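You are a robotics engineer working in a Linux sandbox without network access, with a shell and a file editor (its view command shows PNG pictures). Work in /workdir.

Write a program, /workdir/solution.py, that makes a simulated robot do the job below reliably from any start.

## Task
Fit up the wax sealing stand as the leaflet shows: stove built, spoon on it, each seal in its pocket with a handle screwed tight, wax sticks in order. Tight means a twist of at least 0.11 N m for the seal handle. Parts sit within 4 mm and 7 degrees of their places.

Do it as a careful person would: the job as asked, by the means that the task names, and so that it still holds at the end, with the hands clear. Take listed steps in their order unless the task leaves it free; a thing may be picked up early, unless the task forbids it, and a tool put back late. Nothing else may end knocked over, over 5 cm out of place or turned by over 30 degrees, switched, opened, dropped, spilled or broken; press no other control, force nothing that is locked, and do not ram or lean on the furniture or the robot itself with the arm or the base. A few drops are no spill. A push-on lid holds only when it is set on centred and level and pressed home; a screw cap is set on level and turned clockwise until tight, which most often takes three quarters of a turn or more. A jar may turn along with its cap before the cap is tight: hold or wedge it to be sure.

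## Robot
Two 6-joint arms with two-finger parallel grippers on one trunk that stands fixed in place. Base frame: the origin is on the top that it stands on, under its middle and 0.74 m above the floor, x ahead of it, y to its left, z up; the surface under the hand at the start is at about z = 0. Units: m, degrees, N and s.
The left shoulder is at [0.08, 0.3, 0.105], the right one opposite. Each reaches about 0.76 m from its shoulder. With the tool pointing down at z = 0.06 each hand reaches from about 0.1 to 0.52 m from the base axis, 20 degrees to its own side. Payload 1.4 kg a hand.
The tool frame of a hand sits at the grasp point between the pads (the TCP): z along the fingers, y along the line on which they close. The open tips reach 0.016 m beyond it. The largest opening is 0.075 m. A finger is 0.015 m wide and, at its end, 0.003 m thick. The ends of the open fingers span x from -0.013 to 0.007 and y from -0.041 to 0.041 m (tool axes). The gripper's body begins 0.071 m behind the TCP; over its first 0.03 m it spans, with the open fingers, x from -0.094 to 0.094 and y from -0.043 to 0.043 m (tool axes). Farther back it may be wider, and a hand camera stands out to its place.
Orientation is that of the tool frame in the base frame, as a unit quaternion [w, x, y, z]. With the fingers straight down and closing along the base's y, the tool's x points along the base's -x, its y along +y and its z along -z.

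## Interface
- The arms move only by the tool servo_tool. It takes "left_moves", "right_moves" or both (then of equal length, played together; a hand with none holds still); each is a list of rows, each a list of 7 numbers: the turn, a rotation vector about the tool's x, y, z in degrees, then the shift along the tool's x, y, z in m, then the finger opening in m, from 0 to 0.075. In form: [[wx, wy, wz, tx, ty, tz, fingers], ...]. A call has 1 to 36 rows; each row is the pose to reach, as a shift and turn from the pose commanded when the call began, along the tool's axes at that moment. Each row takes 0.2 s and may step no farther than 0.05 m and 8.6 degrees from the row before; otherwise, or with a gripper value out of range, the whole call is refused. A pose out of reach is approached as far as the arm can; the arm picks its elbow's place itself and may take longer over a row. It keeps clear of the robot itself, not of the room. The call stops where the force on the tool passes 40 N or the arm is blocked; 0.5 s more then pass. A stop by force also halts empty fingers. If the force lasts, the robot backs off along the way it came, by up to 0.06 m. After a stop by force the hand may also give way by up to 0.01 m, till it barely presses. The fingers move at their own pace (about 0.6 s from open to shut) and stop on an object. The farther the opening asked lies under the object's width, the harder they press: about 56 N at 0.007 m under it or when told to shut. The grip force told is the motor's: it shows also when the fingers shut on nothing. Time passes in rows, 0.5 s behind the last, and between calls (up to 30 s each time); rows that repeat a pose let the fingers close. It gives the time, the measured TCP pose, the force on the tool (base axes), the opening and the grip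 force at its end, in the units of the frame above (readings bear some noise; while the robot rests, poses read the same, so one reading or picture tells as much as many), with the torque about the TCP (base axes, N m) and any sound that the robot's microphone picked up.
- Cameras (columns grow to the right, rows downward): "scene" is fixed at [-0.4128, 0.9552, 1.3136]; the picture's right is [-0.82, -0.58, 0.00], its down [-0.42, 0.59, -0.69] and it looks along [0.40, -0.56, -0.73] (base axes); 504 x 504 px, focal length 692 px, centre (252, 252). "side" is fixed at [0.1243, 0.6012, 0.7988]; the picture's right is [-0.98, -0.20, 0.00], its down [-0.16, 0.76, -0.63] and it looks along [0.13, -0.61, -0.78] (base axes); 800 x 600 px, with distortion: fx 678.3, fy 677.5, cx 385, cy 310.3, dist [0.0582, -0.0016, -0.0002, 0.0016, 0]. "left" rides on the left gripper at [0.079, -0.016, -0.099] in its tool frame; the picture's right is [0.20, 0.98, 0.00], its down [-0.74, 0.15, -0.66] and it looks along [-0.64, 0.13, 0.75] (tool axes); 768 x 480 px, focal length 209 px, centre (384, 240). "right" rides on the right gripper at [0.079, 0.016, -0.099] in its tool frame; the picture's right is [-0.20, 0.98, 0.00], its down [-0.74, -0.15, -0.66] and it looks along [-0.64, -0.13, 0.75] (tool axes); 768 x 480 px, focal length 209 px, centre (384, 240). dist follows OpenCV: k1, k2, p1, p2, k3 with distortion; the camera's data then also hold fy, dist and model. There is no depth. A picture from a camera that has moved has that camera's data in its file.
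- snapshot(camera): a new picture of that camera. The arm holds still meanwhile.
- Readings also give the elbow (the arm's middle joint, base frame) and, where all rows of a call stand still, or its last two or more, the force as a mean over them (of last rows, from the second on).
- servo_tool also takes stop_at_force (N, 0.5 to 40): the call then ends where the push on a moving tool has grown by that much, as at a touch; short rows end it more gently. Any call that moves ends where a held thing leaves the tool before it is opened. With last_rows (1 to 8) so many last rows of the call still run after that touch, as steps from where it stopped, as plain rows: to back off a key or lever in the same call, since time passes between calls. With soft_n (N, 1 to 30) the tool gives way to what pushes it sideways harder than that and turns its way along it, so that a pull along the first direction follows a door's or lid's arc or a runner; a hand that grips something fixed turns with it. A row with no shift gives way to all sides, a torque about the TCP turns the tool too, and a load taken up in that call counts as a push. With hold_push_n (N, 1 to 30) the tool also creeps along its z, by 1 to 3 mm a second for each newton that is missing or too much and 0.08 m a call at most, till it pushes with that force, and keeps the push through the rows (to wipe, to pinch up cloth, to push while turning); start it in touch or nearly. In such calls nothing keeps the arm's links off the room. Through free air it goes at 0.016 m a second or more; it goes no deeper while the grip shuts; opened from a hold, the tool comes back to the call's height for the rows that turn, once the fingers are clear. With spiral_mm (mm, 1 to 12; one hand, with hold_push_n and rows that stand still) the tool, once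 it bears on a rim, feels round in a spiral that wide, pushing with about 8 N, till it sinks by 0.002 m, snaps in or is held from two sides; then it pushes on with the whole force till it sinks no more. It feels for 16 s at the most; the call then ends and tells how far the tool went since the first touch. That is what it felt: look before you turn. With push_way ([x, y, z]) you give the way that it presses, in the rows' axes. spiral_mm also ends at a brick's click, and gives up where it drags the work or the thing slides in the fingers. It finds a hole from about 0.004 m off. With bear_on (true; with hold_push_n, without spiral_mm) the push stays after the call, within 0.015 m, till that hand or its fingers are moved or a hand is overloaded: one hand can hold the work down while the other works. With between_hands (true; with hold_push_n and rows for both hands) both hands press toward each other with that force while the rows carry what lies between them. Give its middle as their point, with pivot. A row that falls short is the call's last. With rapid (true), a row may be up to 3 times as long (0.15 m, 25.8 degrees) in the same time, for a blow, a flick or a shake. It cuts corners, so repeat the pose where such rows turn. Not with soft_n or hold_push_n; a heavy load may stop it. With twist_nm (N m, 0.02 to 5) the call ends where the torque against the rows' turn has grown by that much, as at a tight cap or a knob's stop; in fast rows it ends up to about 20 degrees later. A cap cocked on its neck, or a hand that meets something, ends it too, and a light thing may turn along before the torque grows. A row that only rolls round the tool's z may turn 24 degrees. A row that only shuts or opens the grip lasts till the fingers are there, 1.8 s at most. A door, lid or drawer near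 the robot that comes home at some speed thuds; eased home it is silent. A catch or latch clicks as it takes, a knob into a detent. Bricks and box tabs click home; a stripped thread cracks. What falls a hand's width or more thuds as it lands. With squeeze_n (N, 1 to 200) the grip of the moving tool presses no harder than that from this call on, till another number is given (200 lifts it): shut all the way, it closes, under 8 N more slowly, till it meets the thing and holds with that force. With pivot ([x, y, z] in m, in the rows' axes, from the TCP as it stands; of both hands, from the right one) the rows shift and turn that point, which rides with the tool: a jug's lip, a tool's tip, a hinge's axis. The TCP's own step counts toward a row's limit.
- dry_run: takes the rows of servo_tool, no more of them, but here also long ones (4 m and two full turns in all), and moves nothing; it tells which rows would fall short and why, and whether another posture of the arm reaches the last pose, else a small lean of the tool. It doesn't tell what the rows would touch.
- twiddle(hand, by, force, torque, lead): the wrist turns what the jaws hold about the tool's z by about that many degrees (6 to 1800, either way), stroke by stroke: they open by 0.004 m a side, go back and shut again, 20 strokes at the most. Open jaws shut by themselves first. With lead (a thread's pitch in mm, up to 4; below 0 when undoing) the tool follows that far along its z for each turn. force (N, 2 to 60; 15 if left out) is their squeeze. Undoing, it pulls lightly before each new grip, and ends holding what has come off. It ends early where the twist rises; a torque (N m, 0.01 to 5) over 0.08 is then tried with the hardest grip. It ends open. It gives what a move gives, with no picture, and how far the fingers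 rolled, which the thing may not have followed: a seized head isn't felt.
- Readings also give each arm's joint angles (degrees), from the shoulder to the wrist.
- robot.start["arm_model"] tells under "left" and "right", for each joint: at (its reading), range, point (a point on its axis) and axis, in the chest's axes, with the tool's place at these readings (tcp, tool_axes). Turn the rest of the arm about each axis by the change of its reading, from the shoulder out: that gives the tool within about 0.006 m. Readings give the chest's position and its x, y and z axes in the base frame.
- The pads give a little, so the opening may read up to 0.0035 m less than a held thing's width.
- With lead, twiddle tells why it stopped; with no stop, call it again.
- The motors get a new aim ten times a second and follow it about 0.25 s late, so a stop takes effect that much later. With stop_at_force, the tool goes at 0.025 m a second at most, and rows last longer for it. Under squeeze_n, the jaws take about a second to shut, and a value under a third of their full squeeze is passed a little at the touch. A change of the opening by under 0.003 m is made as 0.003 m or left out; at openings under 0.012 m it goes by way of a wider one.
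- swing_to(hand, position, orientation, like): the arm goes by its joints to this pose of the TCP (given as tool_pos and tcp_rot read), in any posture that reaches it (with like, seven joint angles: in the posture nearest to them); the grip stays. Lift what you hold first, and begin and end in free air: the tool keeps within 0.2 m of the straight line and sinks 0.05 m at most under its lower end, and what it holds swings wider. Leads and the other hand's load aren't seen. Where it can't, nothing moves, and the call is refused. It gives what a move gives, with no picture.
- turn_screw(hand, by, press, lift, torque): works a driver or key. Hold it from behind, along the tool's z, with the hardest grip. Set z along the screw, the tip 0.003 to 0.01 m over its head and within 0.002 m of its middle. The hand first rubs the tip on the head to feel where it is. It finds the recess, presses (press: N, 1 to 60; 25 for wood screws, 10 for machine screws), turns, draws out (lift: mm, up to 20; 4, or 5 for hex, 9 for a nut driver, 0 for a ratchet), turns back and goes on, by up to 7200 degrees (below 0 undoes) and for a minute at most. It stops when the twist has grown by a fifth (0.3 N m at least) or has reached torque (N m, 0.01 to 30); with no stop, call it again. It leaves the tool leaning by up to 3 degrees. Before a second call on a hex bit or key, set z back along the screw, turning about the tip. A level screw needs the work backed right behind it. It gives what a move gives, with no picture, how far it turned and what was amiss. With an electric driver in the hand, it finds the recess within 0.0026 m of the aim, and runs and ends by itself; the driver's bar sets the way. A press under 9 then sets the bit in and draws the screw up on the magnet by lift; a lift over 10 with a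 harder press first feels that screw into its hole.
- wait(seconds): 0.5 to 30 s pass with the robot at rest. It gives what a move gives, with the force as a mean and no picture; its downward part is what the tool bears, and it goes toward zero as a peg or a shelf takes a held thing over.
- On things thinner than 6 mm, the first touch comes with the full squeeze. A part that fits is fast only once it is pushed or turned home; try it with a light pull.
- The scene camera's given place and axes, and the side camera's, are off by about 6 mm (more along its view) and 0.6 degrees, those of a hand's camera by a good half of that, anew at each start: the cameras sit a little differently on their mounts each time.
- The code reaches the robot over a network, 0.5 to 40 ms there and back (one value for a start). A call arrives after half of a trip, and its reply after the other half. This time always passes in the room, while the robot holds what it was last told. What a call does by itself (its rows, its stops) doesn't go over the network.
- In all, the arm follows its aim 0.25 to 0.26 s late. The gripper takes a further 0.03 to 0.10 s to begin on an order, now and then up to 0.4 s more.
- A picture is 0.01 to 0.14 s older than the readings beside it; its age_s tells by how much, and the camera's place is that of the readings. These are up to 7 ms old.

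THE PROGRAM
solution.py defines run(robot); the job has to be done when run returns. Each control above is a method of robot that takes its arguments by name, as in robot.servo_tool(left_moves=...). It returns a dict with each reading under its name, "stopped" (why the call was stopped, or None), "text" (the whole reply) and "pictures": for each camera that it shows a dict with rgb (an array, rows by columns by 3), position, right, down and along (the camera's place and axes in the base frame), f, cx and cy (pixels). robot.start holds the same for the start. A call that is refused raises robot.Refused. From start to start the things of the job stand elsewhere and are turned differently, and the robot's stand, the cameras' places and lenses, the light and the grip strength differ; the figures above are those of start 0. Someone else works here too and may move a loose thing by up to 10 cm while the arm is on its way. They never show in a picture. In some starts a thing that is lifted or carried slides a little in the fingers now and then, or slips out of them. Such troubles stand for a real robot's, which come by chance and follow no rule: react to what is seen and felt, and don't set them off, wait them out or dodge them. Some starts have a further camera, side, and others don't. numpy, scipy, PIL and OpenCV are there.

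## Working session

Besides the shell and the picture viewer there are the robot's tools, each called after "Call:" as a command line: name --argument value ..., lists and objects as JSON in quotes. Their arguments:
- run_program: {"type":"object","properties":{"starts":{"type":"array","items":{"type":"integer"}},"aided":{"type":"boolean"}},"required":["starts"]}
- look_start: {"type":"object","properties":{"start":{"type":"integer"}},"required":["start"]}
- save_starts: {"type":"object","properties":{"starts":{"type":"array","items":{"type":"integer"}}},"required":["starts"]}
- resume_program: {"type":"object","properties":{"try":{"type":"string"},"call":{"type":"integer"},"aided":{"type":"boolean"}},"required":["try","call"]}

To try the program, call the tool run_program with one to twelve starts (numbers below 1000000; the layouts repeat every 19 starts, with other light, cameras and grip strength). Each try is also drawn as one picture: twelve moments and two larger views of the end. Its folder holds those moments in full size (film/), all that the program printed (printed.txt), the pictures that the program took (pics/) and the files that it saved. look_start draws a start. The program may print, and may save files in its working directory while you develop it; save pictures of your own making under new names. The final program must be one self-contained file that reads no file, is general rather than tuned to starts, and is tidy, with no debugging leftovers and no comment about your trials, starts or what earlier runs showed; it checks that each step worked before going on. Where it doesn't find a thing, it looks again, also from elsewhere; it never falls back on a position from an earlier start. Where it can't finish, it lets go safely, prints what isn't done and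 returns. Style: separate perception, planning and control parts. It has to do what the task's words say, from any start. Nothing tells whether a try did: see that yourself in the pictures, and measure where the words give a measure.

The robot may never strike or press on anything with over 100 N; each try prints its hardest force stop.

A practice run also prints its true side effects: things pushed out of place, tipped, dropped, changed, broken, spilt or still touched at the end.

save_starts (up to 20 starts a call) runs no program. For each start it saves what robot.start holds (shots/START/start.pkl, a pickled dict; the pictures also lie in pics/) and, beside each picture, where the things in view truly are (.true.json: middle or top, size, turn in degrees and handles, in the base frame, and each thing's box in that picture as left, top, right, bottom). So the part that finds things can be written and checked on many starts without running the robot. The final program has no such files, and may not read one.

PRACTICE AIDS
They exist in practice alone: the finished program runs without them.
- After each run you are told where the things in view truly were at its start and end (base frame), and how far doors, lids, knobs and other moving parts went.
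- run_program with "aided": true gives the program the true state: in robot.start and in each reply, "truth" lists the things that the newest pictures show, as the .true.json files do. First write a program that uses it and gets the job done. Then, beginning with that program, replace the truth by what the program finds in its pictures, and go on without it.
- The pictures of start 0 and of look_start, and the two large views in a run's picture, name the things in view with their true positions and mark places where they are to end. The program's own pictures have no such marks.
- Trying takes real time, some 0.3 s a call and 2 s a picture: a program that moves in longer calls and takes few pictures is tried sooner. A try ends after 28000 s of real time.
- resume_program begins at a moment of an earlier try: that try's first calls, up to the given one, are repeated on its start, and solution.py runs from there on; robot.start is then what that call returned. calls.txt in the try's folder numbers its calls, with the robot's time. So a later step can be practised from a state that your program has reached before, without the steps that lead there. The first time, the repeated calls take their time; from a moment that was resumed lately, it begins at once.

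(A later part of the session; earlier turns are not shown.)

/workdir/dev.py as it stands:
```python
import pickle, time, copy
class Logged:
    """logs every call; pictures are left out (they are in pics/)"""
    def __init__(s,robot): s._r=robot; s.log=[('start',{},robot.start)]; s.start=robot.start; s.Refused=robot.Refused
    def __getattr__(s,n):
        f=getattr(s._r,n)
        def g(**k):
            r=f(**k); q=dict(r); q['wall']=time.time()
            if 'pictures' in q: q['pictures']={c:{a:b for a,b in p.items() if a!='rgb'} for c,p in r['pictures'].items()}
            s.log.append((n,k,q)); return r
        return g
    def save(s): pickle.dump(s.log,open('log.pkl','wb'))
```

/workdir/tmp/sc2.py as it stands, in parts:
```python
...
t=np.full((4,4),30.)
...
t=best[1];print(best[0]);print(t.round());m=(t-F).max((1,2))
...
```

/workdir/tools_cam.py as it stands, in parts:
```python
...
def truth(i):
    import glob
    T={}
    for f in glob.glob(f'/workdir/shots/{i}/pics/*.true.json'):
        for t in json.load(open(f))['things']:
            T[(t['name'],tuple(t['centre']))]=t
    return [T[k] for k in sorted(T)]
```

```bash
cd /workdir && cat src/45_plan* src/60_arm*
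```

```text
class Relief:
    """The height of everything over the table, widened by a series of margins."""

    CORNER, SIZE = np.array([-0.6, -0.7]), np.array([1000, 1400])  # a pixel is a millimetre
    MARGINS = np.array([0, 1, 2, 3, 4, 6, 9, 13, 20])

    def __init__(self, bodies):
        pieces = [carry(pose, solid.rings[k:k + 2].reshape(-1, 3)) for shape, pose in bodies
                  for solid in shape.solids for k in range(len(solid.rings) - 1)]
        heights = np.zeros(self.SIZE, np.float32)
        for piece in sorted(pieces, key=lambda piece: piece[:, 2].max()):
            hull = cv2.convexHull((16000 * (piece[:, :2] - self.CORNER)[:, ::-1]).astype(np.int32))
            cv2.fillConvexPoly(heights, hull, float(piece[:, 2].max()), shift=4)
        layers = []
        for margin in range(self.MARGINS[-1] + 1):
            if margin in self.MARGINS:
                layers.append(heights)
            heights = cv2.dilate(heights, cv2.getStructuringElement((cv2.MORPH_CROSS, cv2.MORPH_RECT)[margin % 2], (3, 3)))
        self.layers = np.stack(layers, -1)

    def clearance(self, points, drop=0.0):
        """How far each set of points, lowered by drop, is sideways from whatever is higher; negative inside things."""
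        index = np.clip((1000 * (points[..., :2] - self.CORNER)).round().astype(int), 0, self.SIZE - 1)
        free = self.layers[index[..., 0], index[..., 1]] <= points[..., 2:] - drop
        return 1e-3 * np.r_[-1, self.MARGINS][free.all(-2).sum(-1)]

    def tightness(self, tools, links, openings, drop=0.0, wanted=0.0):
        """How hemmed in the hand is: 0 with room to spare, 1 in touch."""
        fingers = np.concatenate([on_finger(FINGER, side, 0) + side * np.multiply.outer(openings, Y / 2)[..., None, :]
                                  for side in (-1, 1)], -2)
        fingers = carry(tools, fingers)
        tips = np.tile(FINGER[:, 2] > -0.005, 2)
        groups = [(fingers[:, tips], -0.0005, 0.006), (fingers[:, ~tips], 0.0, 0.009),
                  (carry(tools, HAND), 0.006, 0.02), (carry(links, WRIST), 0.01, 0.02)]
        return np.max([1 - self.clearance(points, low + drop) / max(room, wanted) for points, low, room in groups], 0).clip(0)


def backed(tools, distance):
    """Tool poses drawn back upward, in the plane of the pads."""
    closing = tools[..., :3, 1]
    return shifted(tools, distance * unit(Z - closing * closing[..., 2:]))


def rate(arm, tools, openings, relief, drop=0.0):
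    """The cost of each tool pose for an arm; infinite where it is out of reach or too tight."""
    shape, tools = tools.shape[:-2], tools.reshape(-1, 4, 4)
    openings = np.broadcast_to(openings, shape).ravel()
    joints, links = arm.calibration.joints_for(tools)
    costs = np.full(len(tools), np.inf)
    for chunk in np.array_split(np.flatnonzero(arm.kinematics.room(joints) > rad(3)), len(tools) // 500 + 1):
        tightness = relief.tightness(tools[chunk], links[chunk], openings[chunk], drop)
        strain = arm.kinematics.strain(joints[chunk])
        costs[chunk] = np.where((tightness < 0.7) & (strain < 4), 4 * tightness ** 2 + strain, np.inf)
    return costs.reshape(shape)


def joint_steps(start, end):
    count = int(np.abs((end - start) / rad([4, 4, 4, 6, 6, 7])).max()) + 1
    return np.linspace(start, end, count + 1)[1:]


def plan_route(arm, goal, opening, relief):
    """A path of joint vectors to a goal: up, across and down, high enough to pass over everything."""
    kinematics = arm.kinematics

    def cost(start, end, crossing):
        joints = np.linspace(start, end, 2 * len(joint_steps(start, end)) + 1)
        if kinematics.room(joints).min() < min(0, kinematics.room(arm.joints)):
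            return np.inf
        tools = arm.calibration.predict(joints, 0)
        links, total = arm.calibration.joints_for(tools)[1], 0.015 * len(joints) + 0.3 * kinematics.crowding(joints).sum()
        corners = carry(tools @ arm.load.pose, arm.load.part.kind.shape.corners) if arm.load else carry(tools, [0.016 * Z])
        for drop, wanted, weight in [(0.0, 0.006, 20), (0.02, 0.02, 2)][:1 + crossing]:
            tightness = relief.tightness(tools, links, opening, drop, wanted)
            total += weight * np.sum(np.maximum(tightness, 1 - relief.clearance(corners, drop) / wanted) ** 4)
        far = np.linalg.norm(tools[0, :2, 3] - tools[-1, :2, 3]) > 0.03
        return total + crossing * far * 100 * np.clip(STAND_TOP + 0.01 - corners[..., 2].min(-1), 0, None).sum()

    lifts = [(0, 0)] + [(rise, pull * rise) for rise in (0.025, 0.05, 0.09, 0.14) for pull in (0, 0.6)]
    ups, downs = ([(cost(end, top, False), top) for top in (kinematics.lifted(end, *lift) for lift in lifts)
                   if np.isfinite(top).all()] for end in (arm.joints, goal))
    best, path = np.inf, None
    for (rising, up), (sinking, down) in sorted(itertools.product(ups, downs), key=lambda pair: pair[0][0] + pair[1][0]):
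        total = rising + sinking + cost(up, down, True) if rising + sinking < best else np.inf
        if total < best:
            best, path = total, np.vstack([joint_steps(arm.joints, up), joint_steps(up, down), joint_steps(down, goal)])
    if path is None:
        raise Refusal('there is no free way for the arm')
    if best > 8: log('   route cost %.1f' % best)
    return path


HOVER, FINGER_ROOM = 0.03, 0.006


@dataclass
class Plan:
    cost: float
    arm: 'Arm'
    grasp: np.ndarray   # the tool's pose in the part
    width: float
    target: np.ndarray  # the part's pose at the end


def rate_grasps(arm, tools, widths, relief):
    """The cost of gripping or letting go at tool poses, with the way in from above."""
    above = arm.calibration.joints_for(backed(tools, HOVER))[0]
    usable = (arm.kinematics.room(above) > rad(2)) & (np.abs(tools[..., 2, 1]) < 0.7)
    costs = np.where(usable, 3 * tools[..., 2, 1] ** 2, np.inf)
    costs[usable] += rate(arm, tools[usable], np.broadcast_to(widths, usable.shape)[usable] + 2 * FINGER_ROOM, relief)
    costs[np.isfinite(costs)] += arm.kinematics.strain(above[np.isfinite(costs)])
    return costs


def plan_move(arms, kind, pose, targets, relief):
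    """The best arm, grasp and target to take a part from its pose to one of the targets; None if there is none."""
    plans = []
    for arm in arms:
        taking = rate_grasps(arm, pose @ kind.grasps.tools, kind.grasps.widths, relief) + kind.grasps.costs
        grasps, taking = kind.grasps[np.isfinite(taking)], taking[np.isfinite(taking)]
        costs = taking + rate_grasps(arm, targets[:, None] @ grasps.tools, grasps.widths, relief)
        if np.isfinite(costs).any():
            target, k = np.unravel_index(costs.argmin(), costs.shape)
            plans.append(Plan(costs.min(), arm, grasps.tools[k], grasps.widths[k], targets[target]))
    return min(plans, key=lambda plan: plan.cost, default=None)


def plan_staging(arms, kind, pose, targets, relief):
    """A move to a free spot on the board from which the part can go to a target; None if there is none."""
    spots = frame([(x, y, BOARD_TOP) for x in np.arange(-0.18, 0.07, 0.04) for y in np.arange(-0.34, 0.35, 0.04)])
    spots = (spots[:, None] @ turns(12) @ kind.rests[0]).reshape(-1, 4, 4)
    corners = carry(spots, kind.shape.corners)
    on_board = ((corners[..., :2] < BOARD[0]) & (corners[..., :2] > BOARD[2])).all((1, 2))
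    spots = spots[on_board & (relief.clearance(np.maximum(corners * [1, 1, 0], corners * [1, 1, 0] + 0.012 * Z)) >= 0.02)]
    onward = np.full(len(spots), np.inf)
    for arm in arms:
        setting = rate_grasps(arm, targets[:, None] @ kind.grasps.tools, kind.grasps.widths, relief).min(0)
        upward = (kind.rests[0] @ kind.grasps.tools)[:, 2, 2] < -0.5
        grasps, setting = kind.grasps[np.isfinite(setting) & upward], setting[np.isfinite(setting) & upward]
        taking = rate_grasps(arm, spots[:, None] @ grasps.tools, grasps.widths, relief)
        onward = np.minimum(onward, (taking + setting + grasps.costs).min(1, initial=np.inf))
    order = np.argsort(onward)[:np.isfinite(onward).sum()]
    for count in (20, 100, 500):
        places = (spots[order[:count], None] @ kind.symmetry).reshape(-1, 4, 4)
        plan = plan_move(arms, kind, pose, places, relief) if len(places) else None
        if plan:
            return plan
    return None


def plan_lead(arm, seat, target, relief):
    """The direction in which the held part is best slid into its seat."""
    leads = carry(frame(rotation=(arm.scene.stand @ seat.pose)[:3, :3]), spin(Z, rad(seat.leads))[:, :, 0])
    tools = np.array([feeling_pose(target, seat, lead, 0, 0, 1) for lead in leads]) @ inv(arm.load.pose)
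    costs = rate(arm, np.stack([tools, shifted(tools, 0.012 * Z)]), arm.opening, relief).sum(0)
    return leads[np.argsort(costs)[:max(1, np.isfinite(costs).sum())]]


def feeling_pose(target, seat, lead, ahead, height, lean):
    """The part's pose at the mouth of its seat: ahead along the lead, at a height, and at a share of its tilt."""
    mouth = target[:3, 3] + (seat.depth + height) * Z + ahead * lead
    return frame(mouth, rot(np.cross(Z, lead) * seat.tilt * lean) @ target[:3, :3])


class Lookouts:
    """The tool poses from which the arms can take pictures, and which of some points each would show."""

    def __init__(self, arms, points, distance, relief):
        grid = itertools.product(rad(np.arange(-90, 91, 15)), np.arange(0.12, 0.45, 0.06), (0.06, 0.1, 0.15),
                                 rad(np.arange(-100, 101, 25)), rad([-15, 0, 15, 30]))
        azimuths, radii, heights, rolls, pitches = np.transpose(list(grid))
        self.points, self.distance, columns = points, distance, []
        for arm in arms:
            places = np.c_[arm.calibration.state[:2] + radii[:, None] * spin(Z, azimuths)[:, :2, 0], heights]
            tools = tool_pose(places, azimuths, pitches) @ frame(rotation=spin(Z, rolls))
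            tools = tools[(np.linalg.norm(tools[:, None, :2, 3] - points[:, :2], axis=2) < 0.15).any(1)]
            costs = rate(arm, tools, FULL_OPENING, relief, 0.025)
            tools, costs = tools[np.isfinite(costs)], costs[np.isfinite(costs)]
            columns.append((np.full(len(tools), arm), tools, costs, arm.calibration.joints_for(tools)[0],
                            carry(tools, arm.mount[:3, 3]), arm.blank.shows(points, distance, tools @ arm.mount)))
        self.arms, self.tools, self.costs, self.joints, self.eyes, self.fresh = (np.concatenate(c) for c in zip(*columns))
        self.counts = np.zeros(len(points))

    def note(self, picture):
        """Count what a picture shows; from about the same side it need not be seen again."""
        shown = np.flatnonzero(picture.shows(self.points, self.distance))
        self.counts[shown] += 1
        apart = angle_between(self.eyes[:, None] - self.points[shown], picture.pose[:3, 3] - self.points[shown])
        self.fresh[:, shown] &= apart > rad(17)

    def next(self, arm, times, least):
        """The arm and pose that show the most of what is not yet seen so many times, for the least effort."""
        gains = self.fresh @ np.clip(times - self.counts, 0, None)
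        effort = 1 + self.costs + np.where(self.arms == arm, np.abs(self.joints - arm.joints).max(1), 6)
        if gains.max(initial=0) < least:
            return None
        best = np.argmax(np.where(gains >= least, gains / effort, 0))
        self.fresh[best] = False
        return self.arms[best], self.tools[best]


def plan_strokes(arms, axis, relief):
    """The arm and the longest clockwise arc of tool poses around a handle that stands at the pose axis."""
    best = (0, None, None)
    grasps = pinches(raised(0.055), 0.026, 0.008, 0.004, (10, 20, 30, 40))
    for arm, grasp in itertools.product(arms, grasps.tools):
        back = heading(arm.calibration.state[:2] - axis[:2, 3]) - heading(axis[:3, 0])
        tools = axis @ turns(48, back)[::-1] @ grasp
        costs = rate(arm, tools, 0.026 + 2 * FINGER_ROOM, relief)
        for first, count in itertools.product(range(48), range(5, 22)):
            arc = np.arange(first, min(first + count, 48))
            merit = len(arc) - 5 * costs[arc].mean()
            if best[1] is None and np.isfinite(merit) or merit > best[0] and best[1]:
                best = (merit, arm, inv(axis) @ tools[arc])
    return best[1:]


# ========================================================================================================= control

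@dataclass
class Load:
    part: Part
    pose: np.ndarray  # in the tool


def between(start, end, step, turn):
    """Poses on the straight way from start to end, the end included."""
    change = gap(end, start)
    count = int(max(np.linalg.norm(change[:3]) / step, np.linalg.norm(change[3:]) / turn)) + 1
    return [nudged(start, change * k / count) for k in range(1, count + 1)]


class Arm:
    """One arm: it moves the tool to true poses in the cell, and calibrates itself with each picture."""

    # The joints are springs toward their aims, with a friction that grows with their load.
    STIFFNESS, FRICTION, LOAD_FRICTION = np.array([80, 80, 80, 10, 10, 10]), [0.35, 0.27, 0.33, 0.05, 0.08, 0.07], 0.165
    DAMPING = np.array([0, 0, 0, 0.8, 0.8, 0.8])  # in rows: how much longer the wrist takes to follow
    LONGEST_ROW, WIDEST_ROW, MOST_ROWS, CALMING_ROWS = 0.048, rad(8.3), 36, 3

    def __init__(self, robot, side, scene):
        self.robot, self.side, self.scene = robot, side, scene
        start = robot.start
        self.kinematics = Kinematics(start['arm_model'][side], start['chest position'])
        self.calibration = Calibration(self.kinematics, STAND_AHEAD)
        self.joints, self.slack = self.kinematics.rest, np.zeros(6)
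        self.read(start)
        self.aim, self.bias, self.fingers = self.joints, np.zeros(6), FULL_OPENING
        axes = np.transpose([start['pictures'][side][key] for key in ('right', 'down', 'along')])
        self.mount = frame([0.0789, 0.016 if side == 'right' else -0.016, -0.0991],
                           rot(rotvec(self.kinematics.tool[:3, :3].T @ axes)))
        self.picture, self.blank, self.load = None, None, None

    # ---- readings

    def read(self, reply):
        turn = Rotation.from_quat(np.roll(reply[self.side + '_tcp_rot'], -1)).as_matrix()
        joints = self.kinematics.inverse(frame(reply[self.side + '_tool_pos'], turn))[0]
        self.calibration.travel(joints - self.joints)
        self.joints = joints
        self.opening, self.force, self.moment = (np.array(reply[f'{self.side}_{key}'])
                                                 for key in ('opening', 'force', 'moment'))

    @property
    def tool(self):
        return self.calibration.predict(self.joints, self.slack)

    @property
    def held(self):
        """The pose of the part in the hand."""
        return self.tool @ self.load.pose

    # ---- pictures

    def snap(self):
        return Picture(self.robot.snapshot(camera=self.side)['pictures'][self.side], self.mount, self.opening)

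    def look(self, picture=None):
        """Take a picture, find where it was taken from, and learn from that."""
        picture = picture or self.snap()
        guess, slopes, covariance = self.calibration.expect(self.joints, self.slack, self.mount)
        bodies = self.scene.loose() + ([(self.load.part.kind.shape, self.held)] if self.load else [])
        found = self.scene.landmarks.locate(picture, guess, covariance, bodies)
        if found:
            self.calibration.learn(slopes, covariance, *found)
        picture.located, picture.pose = bool(found), nudged(guess, found[0]) if found else guess
        self.picture = picture
        return picture

    def find_stand(self):
        """Tie the arm to the cell by a first picture of the stand."""
        picture = self.blank = self.snap()
        self.mount = picture.mount = fit_mount([picture], self.mount)
        guess, slopes, covariance = self.calibration.expect(self.joints, self.slack, self.mount)
        pose, agreement = Landmarks.search(picture, guess, np.sqrt(np.diag(covariance)))
        if agreement < 0.8:
            return False
        information = np.diag(np.r_[[0.005] * 3, rad([1.2] * 3)] ** -2)
        step = np.linalg.solve(np.linalg.inv(covariance) + information, information @ gap(pose, guess))
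        self.calibration.learn(slopes, covariance, step, information)
        return self.look(picture).located

    # ---- motion

    def lag(self, joints, torques=0):
        """How far a moving joint trails its aim."""
        return (self.FRICTION + self.LOAD_FRICTION * np.abs(self.kinematics.loads(joints) - torques)) / self.STIFFNESS

    def path_of(self, tools):
        path = self.calibration.joints_for(tools)[0]
        if self.kinematics.room(path).min() < 0:
            raise Refusal('a pose is out of reach')
        return path

    def aims_for(self, start, path, torques):
        """Aims that lead the joints along a path and exert torques, in spite of friction, play and damping."""
        aims, at = [], start
        path, torques = (np.concatenate([values, [values[-1]] * self.CALMING_ROWS]) for values in (path, torques))
        speeds = np.gradient(np.vstack([start, path]), axis=0)[1:]
        for joints, speed, torque in zip(path, speeds, torques):
            moving = np.abs(joints - at) > rad(0.08)
            self.slack, at = np.where(moving, np.sign(joints - at), self.slack), np.where(moving, joints, at)
            lead = (self.lag(joints, torque) + self.calibration.PLAY) * self.slack + self.DAMPING * speed
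            aims.append(at + lead + torque / self.STIFFNESS + self.bias)
        return aims

    def send(self, aims, **options):
        """Play joint aims as rows; returns the reply of the last call."""
        poses, steps = [self.kinematics.forward(self.aim)[0]], [self.aim]
        for aim in aims:
            count = len(between(poses[-1], self.kinematics.forward(aim)[0], 0.9 * self.LONGEST_ROW, 0.9 * self.WIDEST_ROW))
            for step in np.linspace(steps[-1], aim, count + 1)[1:]:
                steps.append(step)
                poses.append(self.kinematics.forward(step)[0])
        for first in range(0, len(poses) - 1, self.MOST_ROWS):
            rows = inv(poses[first]) @ np.array(poses[first + 1:first + 1 + self.MOST_ROWS])
            rows = np.c_[deg(rotvec(rows[:, :3, :3])), rows[:, :3, 3], np.full(len(rows), self.fingers)]
            moves, postures = {self.side + '_moves': rows.tolist()}, np.array(steps[first + 1:first + 1 + len(rows)])
            self.rehearse(moves, postures)
            reply = self.robot.servo_tool(**moves, **options)
            self.read(reply)
            self.aim = postures[-1]
            if reply['stopped'] or 'out of reach' in reply['text']:
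                self.aim = self.joints + self.bias + (0 if reply['stopped'] else self.lag(self.joints) * self.slack)
                raise Trouble(reply['stopped'] or 'the arm fell short of a pose')
        return reply

    def rehearse(self, moves, postures):
        """Ask the robot beforehand about rows that come near its body or a joint's end."""
        if self.kinematics.elbow_room(postures).min() < 0.04 or self.kinematics.room(postures).min() < rad(2):
            short = re.search(r'fall short: row (\d+)', self.robot.dry_run(**moves)['text'])
            if short:
                self.kinematics.refused = np.vstack([self.kinematics.refused, postures[int(short[1]) - 1]])
                log('  refused', deg(self.kinematics.refused[-1]), self.kinematics.elbow_room(self.kinematics.refused[-1]))
                raise Refusal('the robot would be in its own way')

    def follow(self, path):
        """Move through free air along joint vectors, easing into the last."""
        start = self.joints - self.calibration.PLAY * self.slack
        before = path[-2] if len(path) > 1 else start
        path = np.vstack([path[:-1], before + np.outer([0.7, 1.0], path[-1] - before)])
        reply = self.send(self.aims_for(start, path, 0 * path))
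        surplus = self.aim - self.joints - self.lag(self.joints) * self.slack - self.bias
        self.bias = self.bias + np.where(np.abs(self.joints - start) > rad(0.4), 0.6, 0.3) * surplus.clip(-0.02, 0.02)
        return reply

    def line(self, *poses, step=0.02, turn=rad(5)):
        """Move the tool in straight lines through poses."""
        way = [self.tool]
        for pose in poses:
            way += between(way[-1], pose, step, turn)
        return self.follow(self.path_of(np.array(way[1:])))

    def travel(self, tool):
        """Move to a tool pose over whatever stands in the way."""
        return self.follow(plan_route(self, self.path_of(tool), self.fingers, Relief(self.scene.bodies())))

    def settle(self, goal, tolerance):
        """Bring the tool to the pose that goal() gives, by eye."""
        for _ in range(3):
            self.line(goal())
            self.look()
            if np.linalg.norm(gap(self.tool, goal())[:3]) < tolerance:
                break

    def press(self, stroke, point):
        """Move in touch. The stroke lists tool poses, each with the force to exert at a point of the tool."""
        poses, forces = (np.array(column) for column in zip(*stroke))
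        path = self.path_of(poses)
        tools, points, axes = self.kinematics.forward(path)
        torques = np.sum(np.cross(axes, carry(tools, point) - points) * forces, -1).T
        return self.send(self.aims_for(path[0], path[1:], torques[1:]))

    def grip(self, opening, squeeze=200):
        self.fingers = float(np.clip(opening, 0, FULL_OPENING))
        return self.send([self.aim], squeeze_n=squeeze)
```

```bash
cd /workdir && cat src/70_skills* src/80_job*; cat xp.py ds2.py solution.py tmp/exp_aided.py
```

```text
def ramp(*stages):
    """A stroke through stages, each a tool pose, a force, and the number of rows that lead to it."""
    stroke = [stages[0][:2]]
    for (start, before, _), (end, after, rows) in zip(stages, stages[1:]):
        stroke += [(nudged(start, gap(end, start) * share), before + (after - before) * share)
                   for share in np.arange(1, rows + 1) / rows]
    return stroke


class Worker:
    """The two arms, one at work and one parked, and what they can do with a part."""

    PUSH = 2.0  # N: enough to feel a part into its seat, too little to shove the stand

    def __init__(self, robot, scene):
        self.scene = scene
        self.arms = [Arm(robot, side, scene) for side in ('right', 'left')]

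    # ---- getting about

    def park(self, arm):
        if np.abs(arm.kinematics.parked - arm.joints).max() > rad(5):
            arm.follow(plan_route(arm, arm.kinematics.parked, arm.fingers, Relief(self.scene.bodies())))

    def use(self, arm):
        if arm is not self.arms[0]:
            self.park(self.arms[0])
            self.arms.reverse()

    def get_bearings(self):
        """Have each arm find the stand and calibrate itself on it; returns the pictures taken."""
        pictures = []
        for arm in self.arms:
            arm.follow(joint_steps(arm.joints, arm.joints - rad([0, 16, -6, 0, 0, 0])))
        for arm in self.arms[::-1]:
            side = np.sign(arm.kinematics.base[1])

            def move(x, y, z, roll, pitch):
                yaw = heading(np.array([x, side * y]) - arm.calibration.state[:2]) + side * rad(roll)
                arm.follow(joint_steps(arm.joints, arm.path_of(tool_pose((x, side * y, z), yaw, rad(pitch)))))

            for view in (-0.06, 0.13, 0.17, 10, 10), (-0.09, 0.05, 0.18, 20, 15), (-0.08, 0.2, 0.18, -20, 15):
                move(*view)
                if arm.find_stand():
                    break
            else:
                raise Trouble('the stand is not in sight')
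            for view in (-0.05, 0.05, 0.15, 40, 25), (-0.11, 0.08, 0.15, -20, 10), (-0.04, 0.11, 0.15, 10, 25):
                move(*view)
                pictures.append(arm.look())
            self.scene.robot = frame(np.r_[arm.calibration.state[:2] - arm.kinematics.base, 0])
            if arm is not self.arms[0]:
                self.park(arm)
        return pictures

    def survey(self, points, distance, times, pictures=(), least=1):
        """Add to pictures till each point is seen so many times, from different sides and within a distance."""
        relief = Relief(self.scene.bodies())
        lookouts = Lookouts(self.arms, points, distance, relief)
        pictures = [picture for picture in pictures if picture.located]
        for picture in pictures:
            lookouts.note(picture)
        while lookout := lookouts.next(self.arms[0], times, least):
            arm, tool = lookout
            try:
                self.use(arm)
                arm.fingers = FULL_OPENING
                arm.travel(tool)
            except Refusal:
                continue
            if arm.look().located:
                pictures.append(arm.picture)
                lookouts.note(arm.picture)
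        return pictures

    # ---- taking and letting go

    def pick(self, part, plan):
        arm, pictures = plan.arm, []
        self.use(arm)
        arm.fingers = min(plan.width + 2 * FINGER_ROOM, FULL_OPENING)
        arm.travel(backed(part.pose @ plan.grasp, HOVER))
        for height in (HOVER, 0.012, 0, 0, 0):
            if pictures:
                arm.line(backed(part.pose @ plan.grasp, height))
            pictures.append(arm.look())
            before = part.pose
            fit = self.scene.track(part, pictures)
            miss = gap(arm.tool, backed(part.pose @ plan.grasp, height))
            log('  pick', height, fmt(miss), 'fit', fmt(gap(part.pose, before)), fit.count, '%.2f' % fit.support, pictures[-1].counts)
            if fit.support < 0.3:
                arm.line(backed(arm.tool, HOVER - height))
                part.pose = None
                raise Trouble(f'the {part.kind.name} is not where it was')
            if height == 0 and np.linalg.norm(miss[:3]) < 0.0016:
                break
        arm.grip(0, part.kind.squeeze)
        arm.load = Load(part, inv(arm.tool) @ part.pose)
        arm.load.pose[1, 3] -= carry(arm.load.pose, plan.grasp[:3, 3])[1]
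        part.pose = None
        log('  gripped', arm.opening, plan.width)
        if not -0.0045 < arm.opening - plan.width < 0.002:
            self.let_go(arm)
            raise Trouble(f'the {part.kind.name} is not gripped as planned')
        self.regard(arm)
        arm.line(backed(arm.tool, 0.008), backed(arm.tool, HOVER), step=0.008)
        self.regard(arm)

    def regard(self, arm):
        """See how the part sits in the fingers now."""
        picture, load = arm.look(), arm.load
        fit = fit_in_hand(load.part.kind.shape, load.pose, picture)
        log('   in hand', fmt(gap(fit.pose, load.pose)), fit.count, '%.2f' % fit.support)
        load.pose = fit.pose

    def let_go(self, arm):
        """Open the fingers and back off; returns pictures of the part from both places."""
        part, part.pose = arm.load.part, arm.held
        arm.load = None
        arm.grip(min(arm.opening + 0.002 + 2 * FINGER_ROOM, FULL_OPENING))
        pictures = [arm.look()]
        self.back_off(arm)
        return pictures + [arm.look()]

    @staticmethod
    def back_off(arm):
        for height in (HOVER, 0.02, 0.01):
            if arm.kinematics.room(arm.calibration.joints_for(backed(arm.tool, height))[0]) > 0:
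                return arm.line(backed(arm.tool, height), step=0.008)

    def set_down(self, arm, target):
        """Put the held part on the ground at a pose."""
        arm.travel(backed(target @ inv(arm.load.pose), 0.015))
        self.regard(arm)
        tool, grip = target @ inv(arm.load.pose), np.zeros(3)
        arm.press(ramp((arm.tool, 0 * Z, 0), (shifted(tool, 0.003 * Z), 0 * Z, 3), (tool, -Z, 3), (tool, 0 * Z, 1)), grip)
        return self.let_go(arm)

    # ---- fitting

    def insert(self, arm, seat, turn):
        """Feel the held part into its seat: leaning, so that its low edge dips in, sliding it home, then upright."""
        def tool(ahead, height, lean):
            return feeling_pose(self.scene.stand @ seat.pose @ turn, seat, lead, ahead, height, lean) @ inv(arm.load.pose)

        leads = plan_lead(arm, seat, self.scene.stand @ seat.pose @ turn, Relief(self.scene.bodies()))
        back, push = -0.002 * bool(seat.tilt), -self.PUSH * Z
        for attempt in range(4):
            lead = leads[attempt % len(leads)]
            clear = 0.003 + np.abs(np.sin(seat.tilt)) * np.abs(arm.load.part.kind.shape.solids[0].rings[0]).max()
            if attempt:
                arm.line(tool(back, clear + 0.006, 1))
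            else:
                arm.travel(tool(back, clear + 0.008, 1))
            self.regard(arm)
            arm.settle(lambda: tool(back, clear, 1), 0.0016 if seat.tilt else 0.001)
            log('  hover', deg(heading(lead)).round(), fmt(gap(arm.tool, tool(back, clear, 1))), arm.picture.counts, self.scene.landmarks.stand * 1e3)
            slide, foot = self.PUSH * lead * bool(seat.tilt), arm.load.pose[:3, 3]
            stages = [(arm.tool, 0 * Z, 0), (tool(back, 0, 1), 0 * Z, 2), (tool(back, 0, 1), push, 2)]
            if seat.tilt:
                stages += [(tool(0.0005, -0.001, 1), push + slide, 6), (tool(0.0005, -0.003, 0), push + slide / 3, 6)]
            arm.press(ramp(*stages, (tool(0, -min(seat.depth, 0.006), 0), push, 3)), foot)
            self.scene.landmarks.doubt_stand(0.001)
            self.regard(arm)
            log('  felt', fmt(gap(arm.tool, tool(0, 0, 0))), arm.force, self.scene.landmarks.stand * 1e3)
            if gap(arm.tool, tool(0, 0, 0))[2] < -min(0.0025, seat.depth / 2):
                arm.press(ramp((arm.tool, push, 0), (tool(0, -seat.depth, 0), push, 2 + int(seat.depth / 0.004))), foot)
                arm.look()
                log('  down', fmt(gap(arm.tool, tool(0, 0, 0))), arm.force, self.scene.landmarks.stand * 1e3)
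                arm.press(ramp((arm.tool, push, 0), (arm.tool, 0 * Z, 2)), foot)
                return
            arm.press(ramp((arm.tool, push, 0), (arm.tool, 0 * Z, 1), (shifted(arm.tool, 0.008 * Z), 0 * Z, 3)), foot)
        raise Trouble(f'the {arm.load.part.kind.name} does not go in')

    def tighten(self, handle):
        """Screw a handle down stroke by stroke. The light grip slips before the thread can be overloaded."""
        arm, arc = plan_strokes(self.arms, self.scene.pose(handle), Relief(self.scene.bodies([handle])))
        if arm is None:
            raise Trouble('no arm can turn the handle')
        self.use(arm)
        opening, angle = 0.026 + 2 * FINGER_ROOM, rad(7.5) * (len(arc) - 1)
        arm.fingers = opening
        arm.travel(backed(self.scene.pose(handle) @ arc[0], 0.025))
        arm.look()
        log('  strokes', arm.side, len(arc), deg(arm.path_of(self.scene.pose(handle) @ arc[[0, -1]])).round().tolist())
        bulb, twists = carry(inv(arc[0]), 0.055 * Z), []
        for stroke in range(int(6 * 2 * np.pi / angle)):
            arm.settle(lambda: self.scene.pose(handle) @ arc[0], 0.0025) if not stroke else arm.look()
            miss = gap(arm.tool, self.scene.pose(handle) @ arc[0])
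            arm.grip(0, 25)
            arm.press([(tool, -Z) for tool in self.scene.pose(handle) @ arc], bulb)
            twists.append(arm.moment[2])
            log('   stroke', stroke, fmt(miss), arm.opening, '%.2f' % twists[-1], self.scene.landmarks.stand * 1e3, true_at(handle, self.scene))
            arm.grip(opening)
            self.scene.landmarks.doubt_stand(0.0003)
            if twists[-1] - np.median(twists) > 0.13:
                break
            handle.pose = shifted(handle.pose, -PITCH * angle / (2 * np.pi) * Z)
            arm.follow(arm.path_of(self.scene.pose(handle) @ arc[-2::-1]))
        self.back_off(arm)


# ================================================================================================= the job's steps

class Job:
    def __init__(self, robot):
        self.scene = Scene()
        self.worker = Worker(robot, self.scene)
        self.seats = {}

    def take_stock(self):
        pictures = self.worker.survey(self.scene.ground(0.05), 0.31, 1, self.worker.get_bearings(), 3)

    def plan(self, parts, seat):
        """The part that goes to a seat most easily, and the plan for it; one is staged first if none can go."""
        for _ in range(3):
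            options = []
            for part in parts:
                targets, relief = self.scene.stand @ seat.pose @ part.kind.symmetry, Relief(self.scene.bodies([part]))
                options.append((part, targets, relief, plan_move(self.worker.arms, part.kind, part.pose, targets, relief)))
            direct = [(part, plan) for part, _, _, plan in options if plan]
            if direct:
                return min(direct, key=lambda option: option[1].cost)
            for part, targets, relief, _ in options:
                plan = plan_staging(self.worker.arms, part.kind, part.pose, targets, relief)
                if plan:
                    log(' staging', part.kind.name, plan.arm.side, plan.target[:3, 3] * 1e3)
                    self.worker.pick(part, plan)
                    self.scene.track(part, self.worker.set_down(plan.arm, plan.target))
                    break
            else:
                break
        raise Trouble(f'no way to take the {parts[0].kind.name} to its place')

    def fit(self, kind, seat):
        """Bring a loose part of a kind to its seat."""
        part, plan = self.plan([part for part in self.scene.parts if part.kind is kind and not part.seated], seat)
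        log(kind.name, plan.arm.side, '%.2f' % plan.cost, deg(plan.arm.path_of(np.array([part.pose, plan.target]) @ plan.grasp)).round().tolist())
        turn = inv(self.scene.stand @ seat.pose) @ plan.target
        self.worker.pick(part, plan)
        self.worker.insert(plan.arm, seat, turn)
        pictures = self.worker.let_go(plan.arm)
        target = self.scene.stand @ seat.pose @ turn
        fit = fit_shape(kind.shape, target, doubt([0.002] * 3, [3] * 3), [(p, p.pose) for p in pictures], self.scene.screens(part))
        part.pose, part.seated = seat.pose @ turn, True
        log('  seated', fmt(gap(fit.pose, target)), fit.count, '%.2f' % fit.support, true_at(part, self.scene))
        return part

    def do(self):
        self.take_stock()
        self.fit(TEA_LIGHT, LIGHT_SEAT)
        for seat in sorted(LEG_SEATS, key=lambda seat: -seat.pose[0, 3]):
            self.fit(LEG, seat)
        self.fit(PLATE, PLATE_SEAT)
        for name, seat in SEAL_SEATS.items():
            self.fit(SEALS[name], seat)
        for seat in SEAL_SEATS.values():
            self.worker.tighten(self.fit(HANDLE, Seat(seat.pose @ raised(HANDLE_TIGHT + THREAD), 0.005, -rad(8))))
        self.fit(SPOON, SPOON_SEAT)
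        for colour, seat in STICK_SEATS.items():
            self.fit(STICKS[colour], seat)
        self.worker.park(self.worker.arms[0])
"""helpers for experiments"""
import sys,time,pickle,traceback
from main import *
from dev import Logged
np.set_printoptions(suppress=True,precision=1,linewidth=200)
LOG=[]
def say(*a):
    with open('my.txt','a') as f: print(*a,file=f)
def fmt(g): return f'{g[:3]*1e3} {deg(g[3:])}'
def view(a,x,y,z,roll=0,pitch=0):
    return tool_pose([x,y,z],heading(np.array([x,y])-a.calibration.state[:2])+rad(roll),rad(pitch))
def anchor(a):
    sg=1 if a.side=='left' else -1
    a.line(view(a,-0.05,sg*0.29,0.17,0,5),view(a,-0.06,sg*0.13,0.17,sg*10,5),step=.03)
    assert a.find_stand()
    for v in [(-.04,sg*.04,.15,sg*40,20),(-.1,sg*.08,.14,-sg*20,5),(-.02,sg*.1,.14,sg*10,25)]:
        try: a.line(view(a,*v),step=.03,turn=rad(6));a.look()
        except Trouble: say('unreachable',v)
def settle(a,T,tol=.001,n=4):
    for k in range(n):
        a.line(T);a.look();e=gap(a.tool,T);say('   settle',fmt(e))
        if np.linalg.norm(e[:3])<tol: break
def truth(robot,name,near=None):
    S=np.array([t['centre'] for t in robot.start['truth'] if t['name']=='sealing stand'][0])*[1,1,0]
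    for n,k,r in robot.log[::-1]:
        c=[t for t in r.get('truth',[]) if t['name']==name]
        if c:
            t=min(c,key=lambda t:np.linalg.norm((t['centre']-S)[:2]-near[:2])) if near is not None else c[0]
            return '(%.0f %.0f %.0f y%.0f t%.0f)'%(*(np.array(t['centre'])-S)*1e3,t['yaw'],t['tilt'])
def wrapped(go):
    def run(robot):
        robot=Logged(robot);with_truth(robot)
        try: go(robot)
        except Exception: say(traceback.format_exc())
        finally: robot.save();pickle.dump(PICS,open('pics.pkl','wb'))
    return run
def ramp(a,b,n):
    g=gap(b[0],a[0]);return [(nudged(a[0],g*k/n),a[1]+(b[1]-a[1])*k/n) for k in range(0,n+1)]

def true_parts(robot,scene):
    """seed the scene from the truth"""
    T={}
    for n,k,r in robot.log:
        for t in r.get('truth',[]): T[(t['name'],)+tuple(np.round(np.array(t['centre'][:2])/.01))]=t
    S=np.array([t['centre'] for t in T.values() if t['name']=='sealing stand'][0])*[1,1,0]
    
    K={'tea light':TEA_LIGHT,'stove plate':PLATE,'seal handle':HANDLE,'melting spoon':SPOON,'stove leg':LEG,'sealing wax stick':STICKS['red'],**{k.name:k for k in SEALS.values()}}
    for t in T.values():
        if t['name'] not in K: continue
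        k=K[t['name']];c=np.array(t['centre'])-S;R=spin(Z,rad(t['yaw']+{'hexagon seal':30,'oval seal':90,'melting spoon':180}.get(t['name'],0)))@spin(Y,rad(t['tilt']))
        if any(p.kind.name[-5:]==k.name[-5:] and np.linalg.norm(carry(p.pose,k.middle)-c)<.01 for p in scene.parts): continue
        k=STICKS[['blue','red','green'][int(round((c[0]+.03)/.045))]] if 'stick' in t['name'] else k
        scene.parts.append(Part(k,frame(c-R@k.middle,R)))
def reyaw(scene,part,pics):
    k=part.kind;c=carry(part.pose,k.middle);best=None
    for a in rad(np.arange(0,360,10)):
        P=turned(part.pose,Z*a,c)
        f=fit_shape(k.shape,P,doubt([.002]*3,[3,3,6],lever=P[:3,:3]@k.middle),[(p,p.pose) for p in pics],reaches=(4,2))
        if best is None or f.support>best.support: best=f
    part.pose=best.pose;say('reyaw',best.support,best.count)
def in_hand(a):
    p=a.look();k=a.load.part.kind
    f=fit_shape(k.shape,a.load.pose,doubt([.0007,.0003,.0007],[.5,1.5,.5],lever=-a.load.pose[:3,3]),[(p,p.mount)])
    say('   in hand',fmt(gap(f.pose,a.load.pose)),f.count,'%.2f'%f.support);a.load.pose=f.pose
def pick(scene,part,plan):
    a=plan.arm;a.fingers=min(plan.width+2*FINGER_ROOM,.075)
    a.travel(backed(part.pose@plan.grasp,HOVER));pics=[]
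    for h in (None,.012,0,0):
        if h is not None: a.line(backed(part.pose@plan.grasp,h))
        pics.append(a.look());f=scene.track(part,pics);e=gap(a.tool,backed(part.pose@plan.grasp,HOVER if h is None else h))
        say('  pick',h,fmt(e),f.count,'%.2f'%f.support,pics[-1].counts)
        if h==0 and np.linalg.norm(e[:3])<.0015: break
    r=a.grip(0,part.kind.squeeze);a.load=Load(part,inv(a.tool)@part.pose);a.load.pose[1,3]-=carry(a.load.pose,plan.grasp[:3,3])[1];part.pose=None
    say('  gripped',a.opening,r[a.side+'_gripper_force']);in_hand(a)
    a.line(backed(a.tool,HOVER));in_hand(a)

import main
_f0=main.Arm.follow
def _follow(s,path,**o):
    q0=s.joints.copy();r=_f0(s,path,**o)
    with open('moves.txt','a') as f: print(int(s.side=='left'),*s.joints,*(s.joints-q0),*(s.aim-s.joints),*s.slack,*(s.joints-s.calibration.PLAY*s.slack-path[-1]),*s.bias,file=f)
    return r
main.Arm.follow=_follow

PICS=[]
_l0=main.Arm.look
def _look(s,picture=None):
    p=_l0(s,picture);p.call=len(s.robot.log)-1
    PICS.append(dict(call=p.call,side=s.side,pose=p.pose,mount=p.mount,opening=p.opening,located=p.located,counts=p.counts,stand=s.scene.landmarks.stand.copy(),tool=s.tool,load=s.load and (s.load.part.kind.name,s.load.pose.copy())));return p
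main.Arm.look=_look
def with_truth(robot):
    def TRUE(part,scene):
        n='sealing wax stick' if 'stick' in part.kind.name else part.kind.name
        return truth(robot,n,carry(scene.pose(part),part.kind.middle)) if 'truth' in robot.start else ''
    main.TRUE=TRUE
import sys,pickle,glob,json
sys.path.insert(0,'/workdir')
from main import *
import main
main.log=lambda *a:print(*a)
def load(run,sel=None):
    d=glob.glob(f'/workdir/runs/{run}*')[0];L=pickle.load(open(d+'/log.pkl','rb'));M=pickle.load(open(d+'/pics.pkl','rb'))
    files=[f for f in sorted(glob.glob(d+'/pics/*.png'),key=lambda f:int(f.split('/')[-1].split('_')[0])) if '/000_' not in f]
    snaps=[i for i,l in enumerate(L) if l[0]=='snapshot'];assert len(files)==len(snaps),(len(files),len(snaps));F=dict(zip(snaps,files));P=[]
    for n,m in enumerate(M):
        if sel is not None and n not in sel: continue
        data=dict(L[m['call']][2]['pictures'][m['side']]);data['rgb']=cv2.imread(F[m['call']])[...,::-1]
        p=Picture(data,m['mount'],m['opening']);p.pose,p.located,p.meta,p.file,p.n=m['pose'],m['located'],m,F[m['call']],n;P.append(p)
    T={}
    for n,k,r in L:
        for t in r.get('truth',[]): T.setdefault((t['name'],)+tuple(np.round(np.array(t['centre'][:2])/.01)),t)
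    S=[np.array(t['centre'])*[1,1,0] for t in T.values() if t['name']=='sealing stand']
    return P,[dict(t,centre=np.array(t['centre'])-S[0]) for t in T.values()] if S else []
RUNS=['017_start%d'%i for i in (22,24,27,28,29,31,33,37)]
def crop(p,c,size=60,zoom=3,draw=()):
    u=p.project(np.array([c]))[0];A=np.array([[zoom,0,size*zoom/2-zoom*u[0]],[0,zoom,size*zoom/2-zoom*u[1]]])
    im=cv2.warpAffine(np.clip(p.rgb,0,255).astype(np.uint8)[...,::-1].copy(),A,(int(size*zoom),)*2,flags=cv2.INTER_CUBIC)
    for shape,pose,col in draw:
        pts,_=shape.outline(carry(inv(pose),p.pose[:3,3]))
        for q in p.project(carry(pose,pts))@A[:,:2].T+A[:,2]: cv2.circle(im,tuple(np.round(q).astype(int)),0,col,-1)
    return im
def grid(ims,cols,out):
    ims=list(ims)+[0*ims[0]]*(-len(ims)%cols);cv2.imwrite(out,np.vstack([np.hstack(ims[i:i+cols]) for i in range(0,len(ims),cols)]))
KINDS={k.name:k for k in [TEA_LIGHT,PLATE,HANDLE,SPOON,LEG,*SEALS.values(),*STICKS.values()]}
def gt(): return {**pickle.load(open('/workdir/tmp/gt0.pkl','rb')),**pickle.load(open('/workdir/tmp/gt1.pkl','rb'))}
import sys; sys.path.insert(0,'/workdir')
from xp import *
@wrapped
def run(robot):
    job=Job(robot);sc,w=job.scene,job.worker
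    P=w.survey(sc.ground(.05),.31,1,w.get_bearings(),3);say('survey',len(PICS))
    true_parts(robot,sc);sc.unseen=[]
    PP=np.array([carry(p.pose,p.kind.middle) for p in sc.parts if p.kind is not LEG and "stick" not in p.kind.name])
    P=w.survey(PP,.22,2,P);say('close',len(PICS),len(PP),np.sum([p.shows(PP,.22) for p in P],0),[p['located'] for p in PICS].count(False))
import sys; sys.path.insert(0,'/workdir')
from xp import *
import main
_t=Job.take_stock
def take_stock(s):
    _t(s);robot=s.worker.arms[0].robot;true_parts(robot,s.scene)
    s.scene.leaflet=frame([0,.03,0])
    for part in sorted(s.scene.parts,key=lambda p:-p.pose[1,3]):
        if part.kind is LEG or 'stick' in part.kind.name: continue
        c=carry(part.pose,part.kind.middle);pics=[]
        for _ in range(2): pics.append(s.worker.view(c,.06,pics))
        reyaw(s.scene,part,pics)
Job.take_stock=take_stock
@wrapped
def run(robot): Job(robot).do()
```

```bash
cd /workdir && cat tmp/sub.py tmp/offplan.py && ls tmp | head -100 && ls runs/017_start22 runs/017_start22/pics | head -60 && cat runs/017_start22/my.txt
```

```text
def sub(f,a,b,n=1):
    f='/workdir/src/'+f if not f.startswith('/') else f
    s=open(f).read();assert s.count(a)>=1,(f,a);open(f,'w').write(s.replace(a,b,n))
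def between(f,a,b,new):
    f='/workdir/src/'+f;s=open(f).read();i=s.index(a);j=s.index(b,i) if b else len(s);open(f,'w').write(s[:i]+new+s[j:])
import sys,pickle,time,json,glob
sys.path.insert(0,'/workdir')
from xp import *
import main
main.log=lambda *a:print(*a)
class R: pass
def make(i):
    r=R();r.start=pickle.load(open(f'/workdir/shots/{i}/start.pkl','rb'))
    import tools_cam
    T=tools_cam.truth(i);T=list(T.values()) if isinstance(T,dict) else T
    r.log=[('s',{},{'truth':T})];job=Job(r);true_parts(r,job.scene)
    S=np.array([t['centre'] for t in T if t['name']=='sealing stand'][0])
    for a in job.worker.arms: a.calibration.state[:2]=a.kinematics.base-S[:2];a.joints=a.kinematics.parked
    job.scene.robot=frame([-S[0],-S[1],0])
    job.scene.leaflet=leaflet_shape(.42),frame([0,-.02,0])
    job.scene.unseen=[]
    return job
if __name__=='__main__':
  for i in map(int,sys.argv[1:]):
    job=make(i);sc=job.scene;t0=time.time();out=[]
    steps=[(TEA_LIGHT,LIGHT_SEAT)]+[(LEG,s) for s in sorted(LEG_SEATS,key=lambda s:-s.pose[0,3])]+[(PLATE,PLATE_SEAT)]+[(SEALS[n],s) for n,s in SEAL_SEATS.items()]+[(HANDLE,Seat(s.pose@raised(.022),.005,-rad(8))) for s in SEAL_SEATS.values()]+[(SPOON,SPOON_SEAT)]+[(STICKS[c],s) for c,s in STICK_SEATS.items()]
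    for kind,seat in steps:
        parts=[p for p in sc.parts if p.kind is kind and not p.seated]
        if not parts: out.append(kind.name[:5]+':none');continue
        txt=kind.name[:6]+':'
        for _ in range(3):
            opts=[]
            for p in parts:
                tg,rl=sc.stand@seat.pose@kind.symmetry,Relief(sc.bodies([p]));opts.append((p,tg,rl,plan_move(job.worker.arms,kind,p.pose,tg,rl)))
            d=[(p,pl) for p,_,_,pl in opts if pl]
            if d:
                p,pl=min(d,key=lambda o:o[1].cost);txt+='%s%.1f'%(pl.arm.side[0],pl.cost);p.pose,p.seated=pl.target,True;break
            for p,tg,rl,_ in opts:
                pl=plan_staging(job.worker.arms,kind,p.pose,tg,rl)
                if pl: txt+='S%s%.1f>'%(pl.arm.side[0],pl.cost);p.pose=pl.target;break
            else: txt+='FAIL';break
        if kind is HANDLE and p.seated:
            a,arc=plan_strokes(job.worker.arms,p.pose,Relief(sc.bodies([p])));txt+='/%s%d'%(a.side[0],len(arc)) if a else '/NONE'
        out.append(txt)
    print(i,' '.join(out),'%.0fs'%(time.time()-t0),flush=True)
a.png
an.py
an2.py
an3.py
b.png
ba.pkl
c.png
col.pkl
col.py
col2.py
ds.pkl
exp_aided.py
exp_handle.py
fing.pkl
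gt.py
gt0.pkl
gt1.pkl
l1.txt
leaf2.png
leaf6.png
loc_005_start0.pkl
loc_005_start1.pkl
loc_005_start14.pkl
loc_005_start6.pkl
m.png
m1.png
m2.png
m3.png
m4.png
o1.txt
o2.txt
offplan.py
offsurvey.py
rp
sc.pkl
sc.py
sc2.py
sc3.py
sub.py
top.txt
v1.py
v2.py
runs/017_start22:
calls.txt
film
film.png
log.pkl
moves.txt
my.txt
pics
pics.pkl
printed.txt
solution.py

runs/017_start22/pics:
000_left.json
000_left.png
000_right.json
000_right.png
000_scene.json
000_scene.png
000_side.json
000_side.png
005_left.json
005_left.png
007_left.json
007_left.png
010_left.json
010_left.png
012_left.json
012_left.png
016_right.json
016_right.png
019_right.json
019_right.png
021_right.json
021_right.png
024_right.json
024_right.png
027_right.json
027_right.png
029_right.json
029_right.png
032_right.json
032_right.png
036_left.json
036_left.png
039_left.json
039_left.png
042_left.json
042_left.png
049_right.json
049_right.png
051_right.json
051_right.png
054_right.json
054_right.png
056_right.json
056_right.png
059_right.json
059_right.png
062_right.json
survey 16
close 22 9 [2 2 2 2 2 2 3 2 2] 0
```

View /workdir/start0/pics/000_side.png

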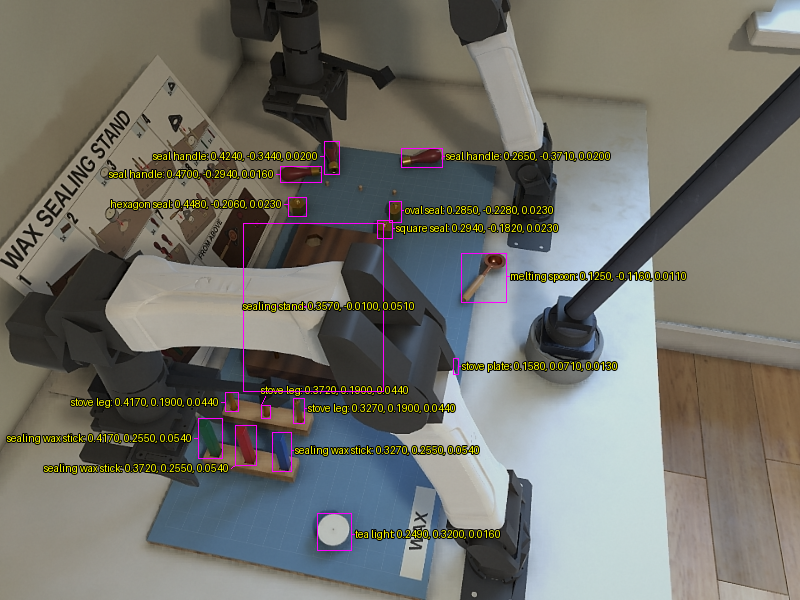

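```bash
cd /workdir && cat tools_cam.py | head -40; cat > tmp/lf.py <<'E'
import tools_cam,numpy as np
np.set_printoptions(suppress=True,precision=3)
for i in range(19):
    T=tools_cam.truth(i);T=list(T.values()) if isinstance(T,dict) else T
    S=[np.array(t['centre']) for t in T if t['name']=='sealing stand']
    L=[t for t in T if 'leaflet' in t['name']]
    B=[np.array(t['centre']) for t in T if 'board' in t['name']]
    print(i,S,[(np.array(t['centre'])-(S[0] if S else B[0]+[.06,0,0]),t['size'],t['yaw']) for t in L])
E
./py tmp/lf.py; cat tmp/sc3.py | head -50
```

```text
import numpy as np, cv2, json, pickle
def project(cam, P):
    P=np.atleast_2d(np.asarray(P,float))
    d=P-np.array(cam['position'])
    x=d@np.array(cam['right']); y=d@np.array(cam['down']); z=d@np.array(cam['along'])
    x=x/z;y=y/z
    if 'dist' in cam and cam['dist'] is not None:
        k1,k2,p1,p2,k3=cam['dist']; r2=x*x+y*y
        k=1+k1*r2+k2*r2**2+k3*r2**3
        x,y=x*k+2*p1*x*y+p2*(r2+2*x*x), y*k+p1*(r2+2*y*y)+2*p2*x*y
    return np.stack([cam['f']*x+cam['cx'], cam.get('fy',cam['f'])*y+cam['cy']],-1)
def ortho(cam, img, o, ex, ey, w, h):
    u,v=np.meshgrid(np.arange(w),np.arange(h))
    P=np.array(o)+u[...,None]*np.array(ex)+v[...,None]*np.array(ey)
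    q=project(cam,P.reshape(-1,3)).reshape(h,w,2).astype(np.float32)
    return cv2.remap(img,q[...,0]-0.5,q[...,1]-0.5,cv2.INTER_CUBIC)
def truth(i):
    import glob
    T={}
    for f in glob.glob(f'/workdir/shots/{i}/pics/*.true.json'):
        for t in json.load(open(f))['things']:
            T[(t['name'],tuple(t['centre']))]=t
    return [T[k] for k in sorted(T)]
0 [array([ 0.357, -0.01 ,  0.051])] []
1 [array([0.407, 0.04 , 0.051])] []
2 [array([0.407, 0.04 , 0.051])] []
3 [array([ 0.407, -0.06 ,  0.051])] []
4 [array([0.407, 0.04 , 0.051])] []
5 [array([ 0.407, -0.06 ,  0.051])] []
6 [array([ 0.357, -0.06 ,  0.051])] []
7 [array([0.407, 0.04 , 0.051])] []
8 [array([0.407, 0.04 , 0.051])] []
9 [array([ 0.357, -0.01 ,  0.051])] []
10 [array([ 0.407, -0.01 ,  0.051])] []
11 [array([ 0.407, -0.01 ,  0.051])] []
12 [array([ 0.357, -0.11 ,  0.051])] []
exec(open('tmp/sc2.py').read().split('def seg')[0])
y=np.array([d[3] for d in D]);m=np.array([K[h].elbow_room(q) for h,q,_,_ in D])*1e3
print(np.sort(m[y==1])[::-1][:12].round(),np.percentile(m[y==1],[10,50,90]));print(np.percentile(m[y==0],[1,10,25,50]));print(deg(K['left'].parked),K['left'].elbow_room(K['left'].parked))Traceback (most recent call last):
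  File "/workdir/tmp/lf.py", line 8, in <module>
    print(i,S,[(np.array(t['centre'])-(S[0] if S else B[0]+[.06,0,0]),t['size'],t['yaw']) for t in L])
                                                      ~^^^
IndexError: list index out of range
```

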